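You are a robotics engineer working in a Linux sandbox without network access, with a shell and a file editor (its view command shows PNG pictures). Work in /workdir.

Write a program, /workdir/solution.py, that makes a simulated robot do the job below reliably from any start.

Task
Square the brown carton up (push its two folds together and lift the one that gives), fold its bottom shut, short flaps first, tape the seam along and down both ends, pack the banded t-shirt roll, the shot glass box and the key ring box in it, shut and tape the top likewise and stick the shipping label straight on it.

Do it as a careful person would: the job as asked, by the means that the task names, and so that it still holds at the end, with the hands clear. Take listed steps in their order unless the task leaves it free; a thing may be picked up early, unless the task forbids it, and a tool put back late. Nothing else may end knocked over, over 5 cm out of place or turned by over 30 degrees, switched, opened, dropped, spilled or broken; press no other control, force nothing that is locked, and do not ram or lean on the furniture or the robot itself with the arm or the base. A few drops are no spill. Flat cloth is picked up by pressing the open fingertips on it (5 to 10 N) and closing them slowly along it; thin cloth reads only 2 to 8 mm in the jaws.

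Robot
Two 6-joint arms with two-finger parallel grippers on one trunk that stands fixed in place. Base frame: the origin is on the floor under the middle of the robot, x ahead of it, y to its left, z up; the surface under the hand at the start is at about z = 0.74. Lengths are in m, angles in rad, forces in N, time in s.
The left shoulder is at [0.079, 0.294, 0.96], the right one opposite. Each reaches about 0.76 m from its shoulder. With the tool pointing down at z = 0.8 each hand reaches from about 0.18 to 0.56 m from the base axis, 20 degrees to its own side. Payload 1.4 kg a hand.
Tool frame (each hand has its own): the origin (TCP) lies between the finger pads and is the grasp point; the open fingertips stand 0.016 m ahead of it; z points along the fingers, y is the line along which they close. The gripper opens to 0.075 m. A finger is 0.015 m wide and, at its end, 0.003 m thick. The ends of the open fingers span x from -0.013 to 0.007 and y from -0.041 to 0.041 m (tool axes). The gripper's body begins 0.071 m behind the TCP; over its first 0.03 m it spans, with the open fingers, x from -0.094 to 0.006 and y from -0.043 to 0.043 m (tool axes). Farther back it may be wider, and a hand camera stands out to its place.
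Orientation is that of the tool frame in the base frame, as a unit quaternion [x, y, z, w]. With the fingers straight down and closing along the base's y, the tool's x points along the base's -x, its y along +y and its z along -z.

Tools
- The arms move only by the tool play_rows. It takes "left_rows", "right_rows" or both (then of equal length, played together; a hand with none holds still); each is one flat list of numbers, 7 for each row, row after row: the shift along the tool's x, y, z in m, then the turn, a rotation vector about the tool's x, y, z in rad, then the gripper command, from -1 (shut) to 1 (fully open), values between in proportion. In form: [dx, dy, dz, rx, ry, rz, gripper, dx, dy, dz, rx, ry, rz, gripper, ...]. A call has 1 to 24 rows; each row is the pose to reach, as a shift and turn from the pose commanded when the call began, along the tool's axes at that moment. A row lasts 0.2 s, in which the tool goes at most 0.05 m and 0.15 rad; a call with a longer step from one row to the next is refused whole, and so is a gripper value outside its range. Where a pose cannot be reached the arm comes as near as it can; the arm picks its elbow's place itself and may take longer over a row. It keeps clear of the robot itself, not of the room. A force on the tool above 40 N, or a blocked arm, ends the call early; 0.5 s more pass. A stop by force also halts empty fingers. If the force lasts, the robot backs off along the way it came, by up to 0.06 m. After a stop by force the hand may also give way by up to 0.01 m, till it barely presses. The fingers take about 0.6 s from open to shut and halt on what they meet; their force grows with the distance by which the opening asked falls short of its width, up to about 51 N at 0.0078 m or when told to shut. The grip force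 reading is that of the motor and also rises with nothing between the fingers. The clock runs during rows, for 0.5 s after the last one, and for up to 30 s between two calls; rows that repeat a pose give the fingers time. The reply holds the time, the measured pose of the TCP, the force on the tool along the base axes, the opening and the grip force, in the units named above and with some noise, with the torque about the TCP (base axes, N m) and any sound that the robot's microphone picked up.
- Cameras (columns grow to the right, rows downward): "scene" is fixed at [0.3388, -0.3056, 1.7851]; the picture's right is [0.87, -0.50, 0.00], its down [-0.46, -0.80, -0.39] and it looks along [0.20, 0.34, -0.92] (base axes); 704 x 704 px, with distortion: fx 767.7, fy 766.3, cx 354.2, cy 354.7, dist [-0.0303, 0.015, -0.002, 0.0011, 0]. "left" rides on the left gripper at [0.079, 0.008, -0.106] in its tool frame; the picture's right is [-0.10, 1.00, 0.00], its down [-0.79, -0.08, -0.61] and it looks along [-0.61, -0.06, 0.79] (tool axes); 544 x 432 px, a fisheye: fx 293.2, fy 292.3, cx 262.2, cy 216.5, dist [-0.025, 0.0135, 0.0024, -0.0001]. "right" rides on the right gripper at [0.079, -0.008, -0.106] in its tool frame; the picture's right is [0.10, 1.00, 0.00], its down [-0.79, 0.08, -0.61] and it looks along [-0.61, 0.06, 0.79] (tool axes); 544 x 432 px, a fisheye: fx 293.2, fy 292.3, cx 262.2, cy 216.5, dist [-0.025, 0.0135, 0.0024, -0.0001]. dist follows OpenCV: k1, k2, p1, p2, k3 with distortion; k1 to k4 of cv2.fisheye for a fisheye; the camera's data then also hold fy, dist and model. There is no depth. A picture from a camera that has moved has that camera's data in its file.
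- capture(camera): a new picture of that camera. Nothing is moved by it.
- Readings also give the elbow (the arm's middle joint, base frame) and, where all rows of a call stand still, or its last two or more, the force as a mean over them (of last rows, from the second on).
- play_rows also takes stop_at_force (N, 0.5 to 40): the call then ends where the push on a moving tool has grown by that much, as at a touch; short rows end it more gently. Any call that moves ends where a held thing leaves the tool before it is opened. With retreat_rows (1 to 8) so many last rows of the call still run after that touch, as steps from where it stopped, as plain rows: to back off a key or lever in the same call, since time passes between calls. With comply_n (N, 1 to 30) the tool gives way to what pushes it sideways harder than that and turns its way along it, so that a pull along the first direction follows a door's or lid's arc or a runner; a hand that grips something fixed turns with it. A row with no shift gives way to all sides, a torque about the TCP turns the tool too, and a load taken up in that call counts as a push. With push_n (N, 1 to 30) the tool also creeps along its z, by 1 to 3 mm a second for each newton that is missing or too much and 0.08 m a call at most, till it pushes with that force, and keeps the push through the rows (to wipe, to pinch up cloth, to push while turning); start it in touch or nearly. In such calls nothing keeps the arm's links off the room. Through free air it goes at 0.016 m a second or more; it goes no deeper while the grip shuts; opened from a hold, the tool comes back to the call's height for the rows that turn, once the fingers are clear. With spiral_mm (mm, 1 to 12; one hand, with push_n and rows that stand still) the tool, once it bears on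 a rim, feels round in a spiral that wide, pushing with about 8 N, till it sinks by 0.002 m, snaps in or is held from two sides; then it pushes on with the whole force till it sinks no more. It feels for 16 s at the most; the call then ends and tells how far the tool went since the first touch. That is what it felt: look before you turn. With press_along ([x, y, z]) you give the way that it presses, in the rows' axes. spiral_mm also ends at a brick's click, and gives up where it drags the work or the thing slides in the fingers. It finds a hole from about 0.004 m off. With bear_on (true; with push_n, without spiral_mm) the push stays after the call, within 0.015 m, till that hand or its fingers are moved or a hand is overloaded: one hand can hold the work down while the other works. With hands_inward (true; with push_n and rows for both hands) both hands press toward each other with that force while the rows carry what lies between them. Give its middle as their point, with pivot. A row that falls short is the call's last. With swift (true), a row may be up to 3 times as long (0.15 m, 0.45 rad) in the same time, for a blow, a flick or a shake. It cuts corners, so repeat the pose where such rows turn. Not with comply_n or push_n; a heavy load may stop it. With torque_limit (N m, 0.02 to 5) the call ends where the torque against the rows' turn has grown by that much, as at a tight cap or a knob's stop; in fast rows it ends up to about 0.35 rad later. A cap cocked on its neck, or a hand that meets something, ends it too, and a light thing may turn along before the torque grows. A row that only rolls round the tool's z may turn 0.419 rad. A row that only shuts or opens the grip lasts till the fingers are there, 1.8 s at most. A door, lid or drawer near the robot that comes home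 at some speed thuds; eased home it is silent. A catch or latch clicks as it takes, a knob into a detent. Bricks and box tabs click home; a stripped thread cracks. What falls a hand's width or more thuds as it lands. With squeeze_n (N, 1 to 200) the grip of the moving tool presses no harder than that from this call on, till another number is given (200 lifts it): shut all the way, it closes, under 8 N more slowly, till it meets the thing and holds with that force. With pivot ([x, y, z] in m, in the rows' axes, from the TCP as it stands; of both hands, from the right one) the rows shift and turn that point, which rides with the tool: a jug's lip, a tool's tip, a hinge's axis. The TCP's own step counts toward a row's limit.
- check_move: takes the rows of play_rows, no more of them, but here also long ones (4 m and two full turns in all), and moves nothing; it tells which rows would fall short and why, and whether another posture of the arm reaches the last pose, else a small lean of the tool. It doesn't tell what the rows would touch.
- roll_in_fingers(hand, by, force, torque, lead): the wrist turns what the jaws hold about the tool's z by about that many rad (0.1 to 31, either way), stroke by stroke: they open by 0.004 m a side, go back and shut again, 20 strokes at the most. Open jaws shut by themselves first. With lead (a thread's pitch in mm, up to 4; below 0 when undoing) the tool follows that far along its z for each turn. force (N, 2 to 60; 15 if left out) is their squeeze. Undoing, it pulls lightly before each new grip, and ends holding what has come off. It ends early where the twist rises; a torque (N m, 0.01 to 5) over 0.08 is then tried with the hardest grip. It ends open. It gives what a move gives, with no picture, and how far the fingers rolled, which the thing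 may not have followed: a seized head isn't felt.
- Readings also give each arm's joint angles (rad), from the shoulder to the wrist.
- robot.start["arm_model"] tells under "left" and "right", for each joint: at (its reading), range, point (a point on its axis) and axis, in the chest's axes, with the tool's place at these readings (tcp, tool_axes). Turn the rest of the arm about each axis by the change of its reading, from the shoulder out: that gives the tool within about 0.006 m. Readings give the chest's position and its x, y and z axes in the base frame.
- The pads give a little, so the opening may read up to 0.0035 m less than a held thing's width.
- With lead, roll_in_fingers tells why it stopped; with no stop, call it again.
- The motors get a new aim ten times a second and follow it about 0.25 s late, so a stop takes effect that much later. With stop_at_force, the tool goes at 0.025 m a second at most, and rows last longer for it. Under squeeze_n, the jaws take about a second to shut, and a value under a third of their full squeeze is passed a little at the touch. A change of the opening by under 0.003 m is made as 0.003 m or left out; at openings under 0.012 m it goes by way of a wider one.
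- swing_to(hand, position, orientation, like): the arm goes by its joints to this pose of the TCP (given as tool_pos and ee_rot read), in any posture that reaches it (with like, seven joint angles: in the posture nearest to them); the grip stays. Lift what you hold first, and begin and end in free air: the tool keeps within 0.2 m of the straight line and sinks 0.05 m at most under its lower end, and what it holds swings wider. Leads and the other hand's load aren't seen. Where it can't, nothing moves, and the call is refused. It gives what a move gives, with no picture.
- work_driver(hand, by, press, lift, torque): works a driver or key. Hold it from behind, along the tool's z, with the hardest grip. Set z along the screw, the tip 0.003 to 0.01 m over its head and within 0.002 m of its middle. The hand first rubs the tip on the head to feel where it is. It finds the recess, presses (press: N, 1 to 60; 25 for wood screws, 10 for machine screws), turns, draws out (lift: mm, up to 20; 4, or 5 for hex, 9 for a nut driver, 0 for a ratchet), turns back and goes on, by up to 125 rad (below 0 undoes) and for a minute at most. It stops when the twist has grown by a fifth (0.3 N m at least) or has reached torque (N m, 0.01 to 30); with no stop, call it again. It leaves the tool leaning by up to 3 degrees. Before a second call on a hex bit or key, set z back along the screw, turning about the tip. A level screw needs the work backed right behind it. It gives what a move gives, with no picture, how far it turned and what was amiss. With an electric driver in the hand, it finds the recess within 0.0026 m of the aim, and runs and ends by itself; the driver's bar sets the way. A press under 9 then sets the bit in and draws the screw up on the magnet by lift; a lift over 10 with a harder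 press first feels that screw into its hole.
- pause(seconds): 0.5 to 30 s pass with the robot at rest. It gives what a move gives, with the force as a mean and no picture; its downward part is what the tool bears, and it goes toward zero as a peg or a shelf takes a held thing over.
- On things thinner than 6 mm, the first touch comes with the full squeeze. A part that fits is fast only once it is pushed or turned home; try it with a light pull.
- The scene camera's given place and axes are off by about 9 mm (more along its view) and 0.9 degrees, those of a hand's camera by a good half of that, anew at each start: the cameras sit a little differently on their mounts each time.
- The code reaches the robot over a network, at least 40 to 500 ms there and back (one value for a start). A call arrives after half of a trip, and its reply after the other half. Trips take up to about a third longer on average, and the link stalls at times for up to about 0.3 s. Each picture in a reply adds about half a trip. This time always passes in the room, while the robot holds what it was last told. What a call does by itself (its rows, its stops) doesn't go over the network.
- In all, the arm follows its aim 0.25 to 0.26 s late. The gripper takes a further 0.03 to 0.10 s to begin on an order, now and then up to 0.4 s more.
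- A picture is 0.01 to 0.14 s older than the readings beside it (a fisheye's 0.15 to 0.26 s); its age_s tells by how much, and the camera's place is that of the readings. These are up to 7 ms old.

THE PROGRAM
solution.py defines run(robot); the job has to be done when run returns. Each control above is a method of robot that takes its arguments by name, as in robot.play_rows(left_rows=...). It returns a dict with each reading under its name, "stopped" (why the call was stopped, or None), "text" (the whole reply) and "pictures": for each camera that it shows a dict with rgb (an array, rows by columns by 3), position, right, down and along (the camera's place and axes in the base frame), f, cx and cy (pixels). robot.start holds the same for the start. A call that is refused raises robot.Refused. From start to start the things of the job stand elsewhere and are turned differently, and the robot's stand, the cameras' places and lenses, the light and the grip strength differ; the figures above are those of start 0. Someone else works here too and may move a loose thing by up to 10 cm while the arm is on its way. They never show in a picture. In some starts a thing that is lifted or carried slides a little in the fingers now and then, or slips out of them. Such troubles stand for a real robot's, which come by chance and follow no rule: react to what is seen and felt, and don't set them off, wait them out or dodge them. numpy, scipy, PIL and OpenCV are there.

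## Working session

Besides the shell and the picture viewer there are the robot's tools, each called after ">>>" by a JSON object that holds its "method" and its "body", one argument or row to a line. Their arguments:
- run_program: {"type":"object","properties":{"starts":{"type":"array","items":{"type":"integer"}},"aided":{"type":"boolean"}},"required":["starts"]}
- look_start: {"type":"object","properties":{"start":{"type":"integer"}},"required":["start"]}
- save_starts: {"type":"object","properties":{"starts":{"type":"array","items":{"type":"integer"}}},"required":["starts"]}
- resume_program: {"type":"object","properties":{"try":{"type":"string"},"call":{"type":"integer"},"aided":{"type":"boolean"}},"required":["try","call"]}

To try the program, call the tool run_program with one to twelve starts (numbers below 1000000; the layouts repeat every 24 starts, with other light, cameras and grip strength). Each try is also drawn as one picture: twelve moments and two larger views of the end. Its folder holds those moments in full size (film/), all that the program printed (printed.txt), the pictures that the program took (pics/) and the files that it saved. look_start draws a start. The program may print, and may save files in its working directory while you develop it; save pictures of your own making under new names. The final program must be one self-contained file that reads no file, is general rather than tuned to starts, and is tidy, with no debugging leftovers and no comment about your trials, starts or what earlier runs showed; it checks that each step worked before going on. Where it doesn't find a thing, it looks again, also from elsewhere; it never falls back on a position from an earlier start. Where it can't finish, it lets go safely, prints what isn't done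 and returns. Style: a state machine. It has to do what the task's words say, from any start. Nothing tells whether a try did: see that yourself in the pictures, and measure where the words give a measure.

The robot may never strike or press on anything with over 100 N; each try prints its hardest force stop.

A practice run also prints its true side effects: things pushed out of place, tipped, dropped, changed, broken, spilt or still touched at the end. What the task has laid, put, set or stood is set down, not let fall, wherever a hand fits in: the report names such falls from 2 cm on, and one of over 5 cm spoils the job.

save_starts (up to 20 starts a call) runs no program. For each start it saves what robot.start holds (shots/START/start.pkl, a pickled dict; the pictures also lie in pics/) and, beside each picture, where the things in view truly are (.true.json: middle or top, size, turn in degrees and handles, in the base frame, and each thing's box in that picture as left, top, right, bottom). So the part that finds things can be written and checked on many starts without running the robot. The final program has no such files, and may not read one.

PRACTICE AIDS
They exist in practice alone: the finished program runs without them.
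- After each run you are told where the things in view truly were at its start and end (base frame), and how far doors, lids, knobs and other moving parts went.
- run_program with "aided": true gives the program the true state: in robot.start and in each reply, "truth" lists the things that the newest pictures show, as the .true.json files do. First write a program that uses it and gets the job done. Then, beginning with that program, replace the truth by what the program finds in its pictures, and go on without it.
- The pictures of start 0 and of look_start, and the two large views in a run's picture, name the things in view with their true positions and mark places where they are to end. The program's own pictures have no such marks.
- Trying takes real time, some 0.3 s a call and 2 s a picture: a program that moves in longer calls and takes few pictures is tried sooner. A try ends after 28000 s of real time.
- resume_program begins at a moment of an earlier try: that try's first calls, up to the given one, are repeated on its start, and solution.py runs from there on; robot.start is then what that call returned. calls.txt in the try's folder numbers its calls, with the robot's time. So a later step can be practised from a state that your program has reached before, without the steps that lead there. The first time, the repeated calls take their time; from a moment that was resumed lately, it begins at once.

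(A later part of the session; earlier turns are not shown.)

>>> {"method": "resume_program", "body": {
  "try": "087_start17",
  "call": 227,
  "aided": true
}}

```text
start 17: the program ran to its end; ended at 549 s after 45 calls; force stops 0; side effects: none; picture: runs/102_start17/film.png
truly, at the start (base frame, m): banded t-shirt roll middle [0.424, 0.263, 0.76], turned 152.0 degrees; brown carton inside top [0.435, 0.057, 0.818], turned -132.0 degrees; shot glass box middle [0.54, -0.283, 0.762], turned -83.0 degrees; key ring box middle [0.415, -0.288, 0.753], turned 166.0 degrees; shipping label middle [0.657, -0.2, 0.815], turned -120.0 degrees; brown carton front bottom flap middle [0.402, 0.087, 0.742], turned to 0.0 degrees (shut 90.0, open 0.0); brown carton left bottom flap middle [0.425, 0.106, 0.748], turned to 0.0 degrees (shut 90.0, open 0.0); brown carton back bottom flap middle [0.303, -0.025, 0.751], turned to 0.0 degrees (shut 90.0, open 0.0); brown carton right bottom flap middle [0.285, -0.05, 0.744], turned to -0.0 degrees (shut 90.0, open 0.0); brown carton left wall middle [0.489, 0.05, 0.748], turned to 2.0 degrees (shut 90.0, open 0.0); brown carton back wall middle [0.369, -0.084, 0.751], turned to 178.0 degrees (shut 90.0, open 0.0); silicone wrap middle [0.472, -0.498, 0.772], turned -90.0 degrees; silicone wrap middle [0.472, -0.415, 0.772], turned -90.0 degrees; brown carton right wall middle [0.349, -0.107, 0.744], turned to 2.0 degrees (shut 90.0, open 0.0); brown carton left top flap middle [0.552, -0.007, 0.748], turned to 0.0 degrees (shut 90.0, open 0.0); brown carton front top flap middle [0.535, -0.032, 0.742], turned to 0.0 degrees (shut 90.0, open 0.0)
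truly, at the end (base frame, m): brown carton middle [0.4, 0.082, 0.866], turned -155.0 degrees; banded t-shirt roll middle [0.424, 0.263, 0.76], turned 152.0 degrees; brown carton inside top [0.432, 0.013, 0.911], turned -155.0 degrees; shot glass box middle [0.28, -0.359, 0.762], turned 0.0 degrees; key ring box middle [0.345, -0.44, 0.753], turned -180.0 degrees; shipping label middle [0.657, -0.2, 0.815], turned -120.0 degrees; red tape gun middle [0.59, 0.334, 0.769], turned 70.0 degrees; brown carton left wall middle [0.528, 0.057, 0.866], turned to 89.4 degrees (shut 90.0, open 0.0); folded printed t-shirt middle [0.388, 0.466, 0.792], turned -90.0 degrees; folded printed t-shirt middle [0.394, 0.46, 0.771], turned -89.0 degrees; folded printed t-shirt middle [0.397, 0.465, 0.75], turned -91.0 degrees; brown carton left bottom flap middle [0.494, 0.041, 0.913], turned to 90.0 degrees (shut 90.0, open 0.0); brown carton front bottom flap middle [0.416, 0.048, 0.917], turned to 90.3 degrees (shut 90.0, open 0.0); brown carton right wall middle [0.334, -0.032, 0.866], turned to 89.4 degrees (shut 90.0, open 0.0); brown carton right bottom flap middle [0.369, -0.017, 0.913], turned to 90.0 degrees (shut 90.0, open 0.0); silicone wrap middle [0.472, -0.415, 0.772], turned -90.0 degrees
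truly, parts that move: brown carton front bottom flap turns from 90 (shut) to 0 (open) degrees: 0 at the start, 0 to 90.3 on the way, 90.3 at the end; brown carton left bottom flap turns from 90 (shut) to 0 (open) degrees: 0 at the start, 0 to 90 on the way, 90 at the end; brown carton back bottom flap turns from 90 (shut) to 0 (open) degrees: 0 at the start, 0 to 90.3 on the way, 90.3 at the end; brown carton right bottom flap turns from 90 (shut) to 0 (open) degrees: -0 at the start, -0 to 90 on the way, 90 at the end; brown carton left wall turns from 90 (shut) to 0 (open) degrees: 2 at the start, 2 to 89.4 on the way, 89.4 at the end; brown carton back wall turns from 90 (shut) to 0 (open) degrees: 178 at the start, 90.6 to 178 on the way, 90.6 at the end; brown carton right wall turns from 90 (shut) to 0 (open) degrees: 2 at the start, 2 to 89.4 on the way, 89.4 at the end; brown carton left top flap turns from 90 (shut) to 0 (open) degrees: 0 at the start, 0 to 0 on the way, 0 at the end
```

```bash
cd /workdir; cut -c1-130 runs/102_start17/log.txt; dev/st 102_start17 | head -14; grep "^#24[0-2]" runs/102_start17/moves.txt | cut -c1-100
```

```text
== tape #227 t=471
  #229 left still_there tape gun 0.87 [ 4.5  0.2 -0.2]
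  #234 gun_grip: roller off [ 0.5 -1.9 -7.1]
top -0.0009
  #237 gun_grip: roller off [ 0.4 -1.9 -7. ]
   >> #238 heard: rip
  check wall #239 c [0.432 0.012 0.866] yaw 24.6 up 1.00 shear 1 flaps [90. 90. 90. 90.] true roller [-121.    4.  -49.]
roller [-112.403  -45.306] 1
   >> #240 heard: rip, rip
  edge [22.437 13.363]
   >> #241 heard: rip
  check top #242 c [0.432 0.012 0.866] yaw 24.6 up 1.00 shear 1 flaps [90. 90. 90. 90.] true roller [-67.  -1.  12.]
roller [-64.056  11.718] 4
  #245 gun_grip: roller off [ 0.3 -1.4 -6.8]
   >> #246 heard: rip, rip
   >> #247 heard: rip, rip
  check mid #248 c [0.432 0.012 0.866] yaw 24.6 up 1.00 shear 1 flaps [90. 90. 90. 90.] true roller [55. -0. 12.]
roller [56.862 10.204] 8
  #251 gun_grip: roller off [ 0.1 -1.1 -6.9]
   >> #252 heard: rip
   >> #256 heard: rip
far edge 0.23
   >> #260 heard: rip
   >> #262 heard: rip
  check down #263 c [0.431 0.012 0.866] yaw 24.6 up 1.00 shear 1 flaps [90. 90. 90. 90.] true roller [122.  -1. -50.]
roller [116.434 -48.85 ] 12
   >> #264 heard: snap
sounds Counter({'rip': 12, 'snap': 1})
  #272 scene find_carton c [0.429 0.014 0.865] yaw 24.5 up 1.00 shear 1 flaps [90. 90. 90. 90.] | off [-1.9  1.6 -1. ] -0.2 shear 
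taped 1.0
== END turn_over #272 t=549
#233 tape 1992 l 20 at [ 341   95 1154] [  0 -11 -19 -68   5  14] 43
#236 tape 1994 l 13 at [ 254  -52 1057] [  2 -32 -34 -89   0   5] 73
#238 tape 1994 l 11 at [ 280  -40 1058] [ -26  -18  -24 -112   74  -90] 69
#250 tape 1999 r 9 at [377 -22 932] [  3  71  56 115  38   1] 69
#260 tape 2000 l 6 at [ 646  108 1052] [ 16 -12 -11  32 -71 139] 45
#261 tape 2000 l 4 at [ 644  109 1059] [ 23 -34   2  46 -78 140] 55
#262 tape 2000 l 7 at [ 642  109 1020] [ 23 -13  -1  59 -74 117] 45
#264 tape 2000 l 14 at [ 631  104 1140] [  3 -38 -20 -23   1  20] 53
#240 tape 1994 l 20 at [ 294  -30 1115] F [-1  1 -2] q [ 0.9  -0.44  0.    2.47 -0.61  1.34 -0.12] g
#241 tape 1994 l 4 at [ 319  -36 1112] F [-4  2 -1] q [ 0.83 -0.35  0.    2.36 -0.52  1.25 -0.16] ga
```

```bash
cd /workdir; cat dev/pic; ls runs/102_start17 runs/102_start17/film runs/102_start17/pics | head -60
```

```text
#!/usr/bin/env python3
# pic run cols scale call... -> tmp/a.png ; scene pictures are cropped to the work area
import sys
exec(open('/workdir/dev/lib.py').read())
run=sys.argv[1]; d=[x for x in glob.glob('/workdir/runs/%03d_*'%int(run.split(':')[0])) if ':' not in run or x.endswith('start'+run.split(':')[1])][0]
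R={r['n']:r for r in records(d) if r['kind']=='view'}; ims=[]; sc=float(sys.argv[3])
for n in sys.argv[4:]:
    r=R[int(n)]; v=view_of(r); im=v.rgb
    if r['camera']=='scene':
        c=r['carton']; u=v.project(c[1][:3,3] if c else [0.42,0.03,0.8]).astype(int); h=int(globals().get('H',150))
        im=im[max(u[1]-h,0):u[1]+h,max(u[0]-h,0):u[0]+h]
    else: im=cv2.resize(im[::-1,::-1],None,fx=0.6,fy=0.6,interpolation=cv2.INTER_AREA)
    ims.append(label_im(cv2.resize(im,None,fx=sc,fy=sc,interpolation=cv2.INTER_CUBIC),n))
sheet('a',ims,int(sys.argv[2]),0.8)
runs/102_start17:
calls.txt
ck_0227_tape.pkl
ck_0272_turn_over.pkl
film
film.png
log.txt
moves.txt
pics
printed.txt
solution.py
views.pkl

runs/102_start17/film:
00_471s.png
01_472s.png
02_472s.png
03_498s.png
04_498s.png
05_504s.png
06_504s.png
07_515s.png
08_531s.png
09_549s.png
10_549s.png
11_549s.png

runs/102_start17/pics:
268_scene.json
268_scene.png
270_left.json
270_left.png
275_left.json
275_left.png
278_left.json
278_left.png
281_scene.json
281_scene.png
284_scene.json
284_scene.png
287_left.json
287_left.png
290_scene.json
290_scene.png
293_left.json
293_left.png
305_scene.json
305_scene.png
314_scene.json
314_scene.png
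```

View /workdir/runs/102_start17/film.png

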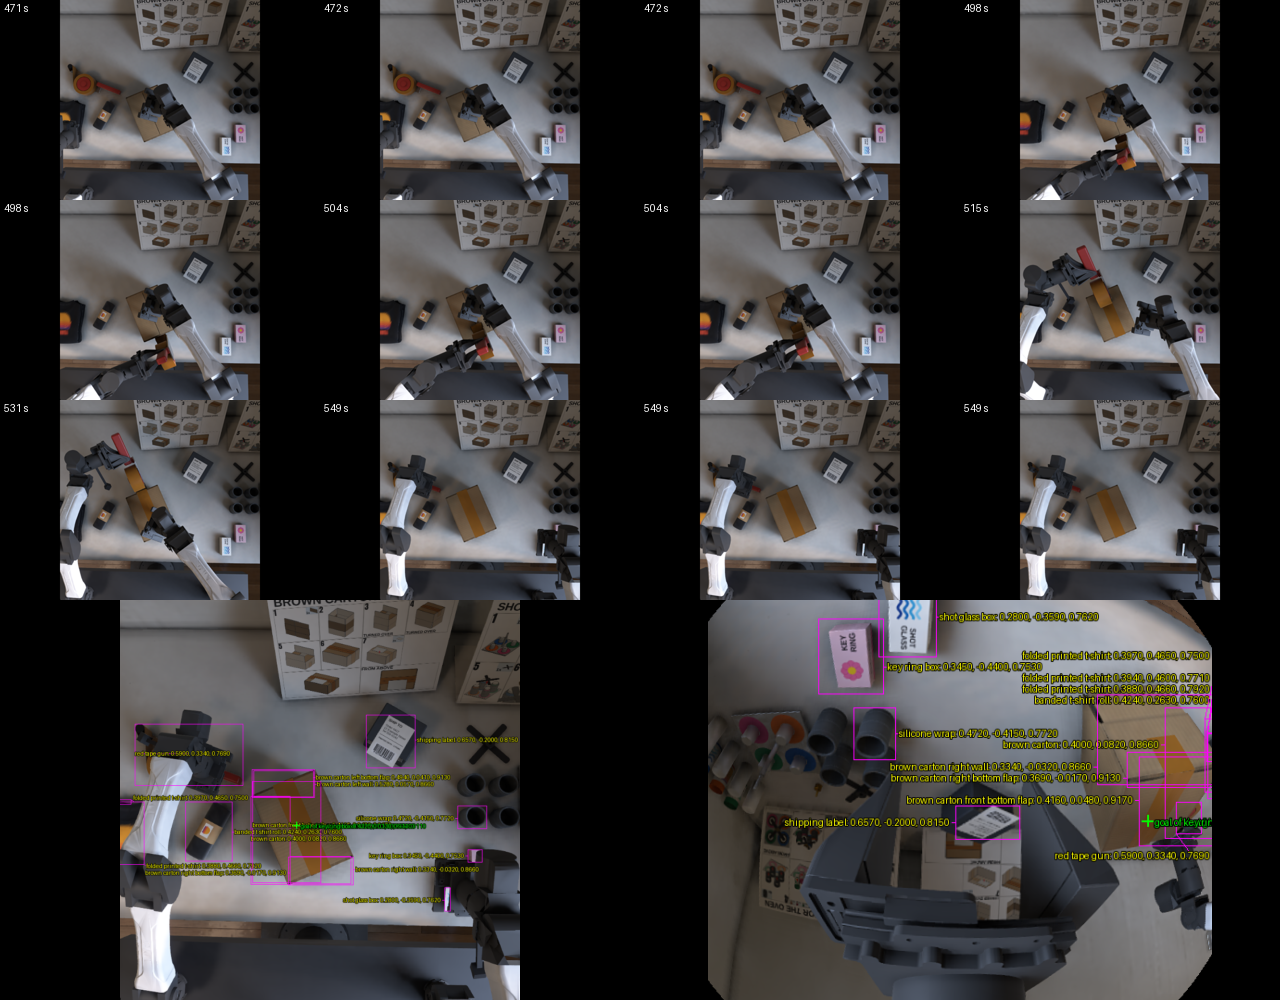

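```bash
cd /workdir; grep -H "TROUBLE" runs/08[0-7]_start*/log.txt | grep -v "blocked\|long flap is not" | sed 's/runs.//; s/.log.txt:\*\* TROUBLE//; s/the commanded pose is now the measured one//' | cut -c1-190; grep -H "left the tool" runs/08[0-7]_start*/log.txt | grep -v TROUBLE | wc -l; grep -h "gun_grip" runs/08[67]_start*/log.txt | awk -F'[][]' '{split($2,a," "); if (a[1]^2+a[2]^2+a[3]^2>100) print}' | head
```

```text
080_start14 shut_long #389 the right hand cannot reach ['shut_long:1572', 'fold:1476', 'choose:281']
082_start0 stand_up #99 the flap is not in the jaws ['stand_up:1422']
082_start0 tape #251 a pose was out of reach ['tape:1614', 'move:397', 'go:484']
082_start1 square_up #128 the carton has not stayed square ['square_up:1398']
082_start1 tape #258 a pose was out of reach ['tape:1614', 'move:397', 'go:484']
082_start2 tape #244 a pose was out of reach ['tape:1614', 'move:397', 'go:484']
082_start6 tape #254 a pose was out of reach ['tape:1614', 'move:397', 'go:484']
082_start8 turn_over #262 the left hand cannot reach ['turn_over:1673', 'travel:957', 'travel:418']
082_start8 turn_over #268 the left hand cannot reach ['turn_over:1673', 'travel:957', 'travel:418']
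082_start8 turn_over #273 the left hand cannot reach ['turn_over:1673', 'travel:957', 'travel:418']
082_start8 turn_over #277 the left hand cannot reach ['turn_over:1673', 'travel:957', 'travel:418']
084_start0 square_up #124 the carton has not stayed square ['square_up:1428']
084_start0 tape #280 the roller does not run on the carton ['tape:1669', 'expect:1642']
084_start0 tape #333 the roller does not run on the carton ['tape:1678', 'expect:1642']
084_start0 tape #379 the roller does not run on the carton ['tape:1669', 'expect:1642']
084_start12 park #78 stopped in row 3 (right hand): the held thing left the tool;  ['park:1300', 'pick_up:1053', 'move:403']
084_start12 park #101 the key ring box is not in the jaws ['park:1300', 'pick_up:1051']
084_start12 prise #127 the fingers have missed the ledge ['prise:1387']
084_start3 tape #268 the roller does not run on the carton ['tape:1673', 'expect:1642']
084_start3 tape #314 the roller does not run on the carton ['tape:1669', 'expect:1642']
084_start3 tape #367 the roller does not run on the carton ['tape:1678', 'expect:1642']
084_start3 tape #602 the roller does not run on the carton ['tape:1678', 'expect:1642']
084_start5 tape #258 the roller does not run on the carton ['tape:1669', 'expect:1642']
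084_start5 tape #304 the roller does not run on the carton ['tape:1669', 'expect:1642']
084_start5 tape #540 the roller does not run on the carton ['tape:1678', 'expect:1642']
084_start5 tape #593 the roller does not run on the carton ['tape:1678', 'expect:1642']
084_start7 tape #295 the roller does not run on the carton ['tape:1678', 'expect:1642']
084_start7 tape #369 the tape gun is not in the jaws ['tape:1630', 'pick_up:1051']
084_start7 tape #396 the tape gun is not in the jaws ['tape:1630', 'pick_up:1051']
084_start8 park #80 the key ring box is not in the jaws ['park:1300', 'pick_up:1051']
084_start8 tape #450 the roller does not run on the carton ['tape:1678', 'expect:1642']
084_start8 tape #490 a pose was out of reach ['tape:1656', 'move:403', 'go:497']
084_start8 tape #532 a pose was out of reach ['tape:1656', 'move:403', 'go:497']
086_start0 label #508 the label is not to be seen ['label:2047', 'search:1249']
086_start0 label #537 the label is not to be seen ['label:2047', 'search:1249']
086_start0 label #565 the label is not to be seen ['label:2047', 'search:1249']
086_start0 label #593 the label is not to be seen ['label:2047', 'search:1249']
086_start3 park #82 the shot glass box is not in the jaws ['park:1532', 'pick_up:1283']
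086_start3 return_gun #512 the tape gun is not in the jaws ['return_gun:2012', 'move_gun:1703', 'pick_up:1283']
086_start3 return_gun #527 the tape gun is not in the jaws ['return_gun:2012', 'move_gun:1703', 'pick_up:1283']
086_start3 return_gun #541 the tape gun is not in the jaws ['return_gun:2012', 'move_gun:1703', 'pick_up:1283']
086_start3 return_gun #555 the tape gun is not in the jaws ['return_gun:2012', 'move_gun:1703', 'pick_up:1283']
086_start5 tape #299 the tape gun does not sit in the hand as it should ['tape:1918', 'check_grip:1866', 'gun_grip:2196']
086_start5 tape #359 the tape gun does not sit in the hand as it should ['tape:1918', 'check_grip:1866', 'gun_grip:2196']
086_start5 tape #419 the tape gun does not sit in the hand as it should ['tape:1918', 'check_grip:1866', 'gun_grip:2196']
086_start5 tape #479 the tape gun does not sit in the hand as it should ['tape:1918', 'check_grip:1866', 'gun_grip:2196']
086_start7 park #90 the key ring box is not in the jaws ['park:1532', 'pick_up:1283']
087_start1 latch #374 the flap is not in the jaws ['latch:1825']
087_start11 tape #265 the roller does not run on the carton ['tape:1925', 'expect:1896']
087_start11 pack #372 stopped in row 5 (left hand): the held thing left the tool;  ['pack:2017', 'travel:1202', 'travel:433']
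087_start12 park #77 the shot glass box is not in the jaws ['park:1540', 'pick_up:1283']
087_start12 park #92 stopped in row 3 (right hand): the held thing left the tool;  ['park:1540', 'pick_up:1285', 'move:403']
087_start12 park #104 the shot glass box is not in the jaws ['park:1540', 'pick_up:1283']
087_start13 pack #346 stopped in row 3 (left hand): the held thing left the tool;  ['pack:2007', 'pick_up:1285', 'move:403']
087_start17 close #250 a hand is not free []
087_start17 close #288 the carton is not to be seen ['close:1730', '<genexpr>:1730', 'find_carton:1261']
087_start17 close #320 the carton is not to be seen ['close:1730', '<genexpr>:1730', 'find_carton:1261']
087_start17 close #352 the carton is not to be seen ['close:1730', '<genexpr>:1730', 'find_carton:1261']
087_start2 park #80 stopped in row 3 (right hand): the held thing left the tool;  ['park:1540', 'pick_up:1285', 'move:403']
087_start2 shut_long #391 a pose was out of reach ['shut_long:1849', 'fold:1772', 'move:403']
087_start24 square_up #121 the carton has not stayed square ['square_up:1668']
087_start6 pack #363 the key ring box is not in the jaws ['pack:2007', 'pick_up:1283']
5
  #253 gun_grip: roller off [  6.8   1.3 -10.4]
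  #257 gun_grip: roller off [  6.7   0.2 -10.3]
  #272 gun_grip: roller off [ 7.   0.7 -8.9]
  #278 gun_grip: roller off [  6.7   0.3 -11.2]
  #248 gun_grip: roller off [  0.8  -0.4 -11.6]
  #267 gun_grip: roller off [  0.7   0.1 -10.3]
  #273 gun_grip: roller off [  0.9  -0.  -10.9]
  #435 gun_grip: roller off [  1.7  -0.4 -13.7]
  #439 gun_grip: roller off [  2.1  -0.7 -12.6]
  #453 gun_grip: roller off [  1.7  -0.1 -13.2]
```

```bash
cd /workdir; ls; wc -l src/*; cat dev/build
```

```text
__pycache__
dev
pics
runs
shots
solution.py
src
start0
tmp
x
   138 src/1_geometry.py
   360 src/2_arms.py
    94 src/3_things.py
    74 src/4_camera.py
   177 src/5_eyes.py
   201 src/5_eyes_carton.py
   128 src/6_calibration.py
   188 src/7_bench.py
   800 src/8_job.py
  2160 total
#!/usr/bin/env python3
# build [run:call] [NAME=value ...]   -> dev solution.py
import sys,glob,base64,py_compile
s="".join(open(f).read() for f in sorted(glob.glob('/workdir/src/*.py')))+open('/workdir/dev/harness.py').read()
for a in sys.argv[1:]:
    if '=' in a: s+=a+"\n"
    elif a.endswith('.py'): s+=open(a).read()
    else:
        r,*st,n=a.split(':'); f=glob.glob('/workdir/runs/%03d_start%s/ck_%04d_*.pkl'%(int(r),st[0] if st else '*',int(n)))[0]
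        s+='RESUME = %r\n'%base64.b64encode(open(f,'rb').read()).decode(); print('resume',f.split('/')[-2],'call',int(n),f.split('/')[-1])
open('/workdir/solution.py','w').write(s); py_compile.compile('/workdir/solution.py',doraise=True)
```

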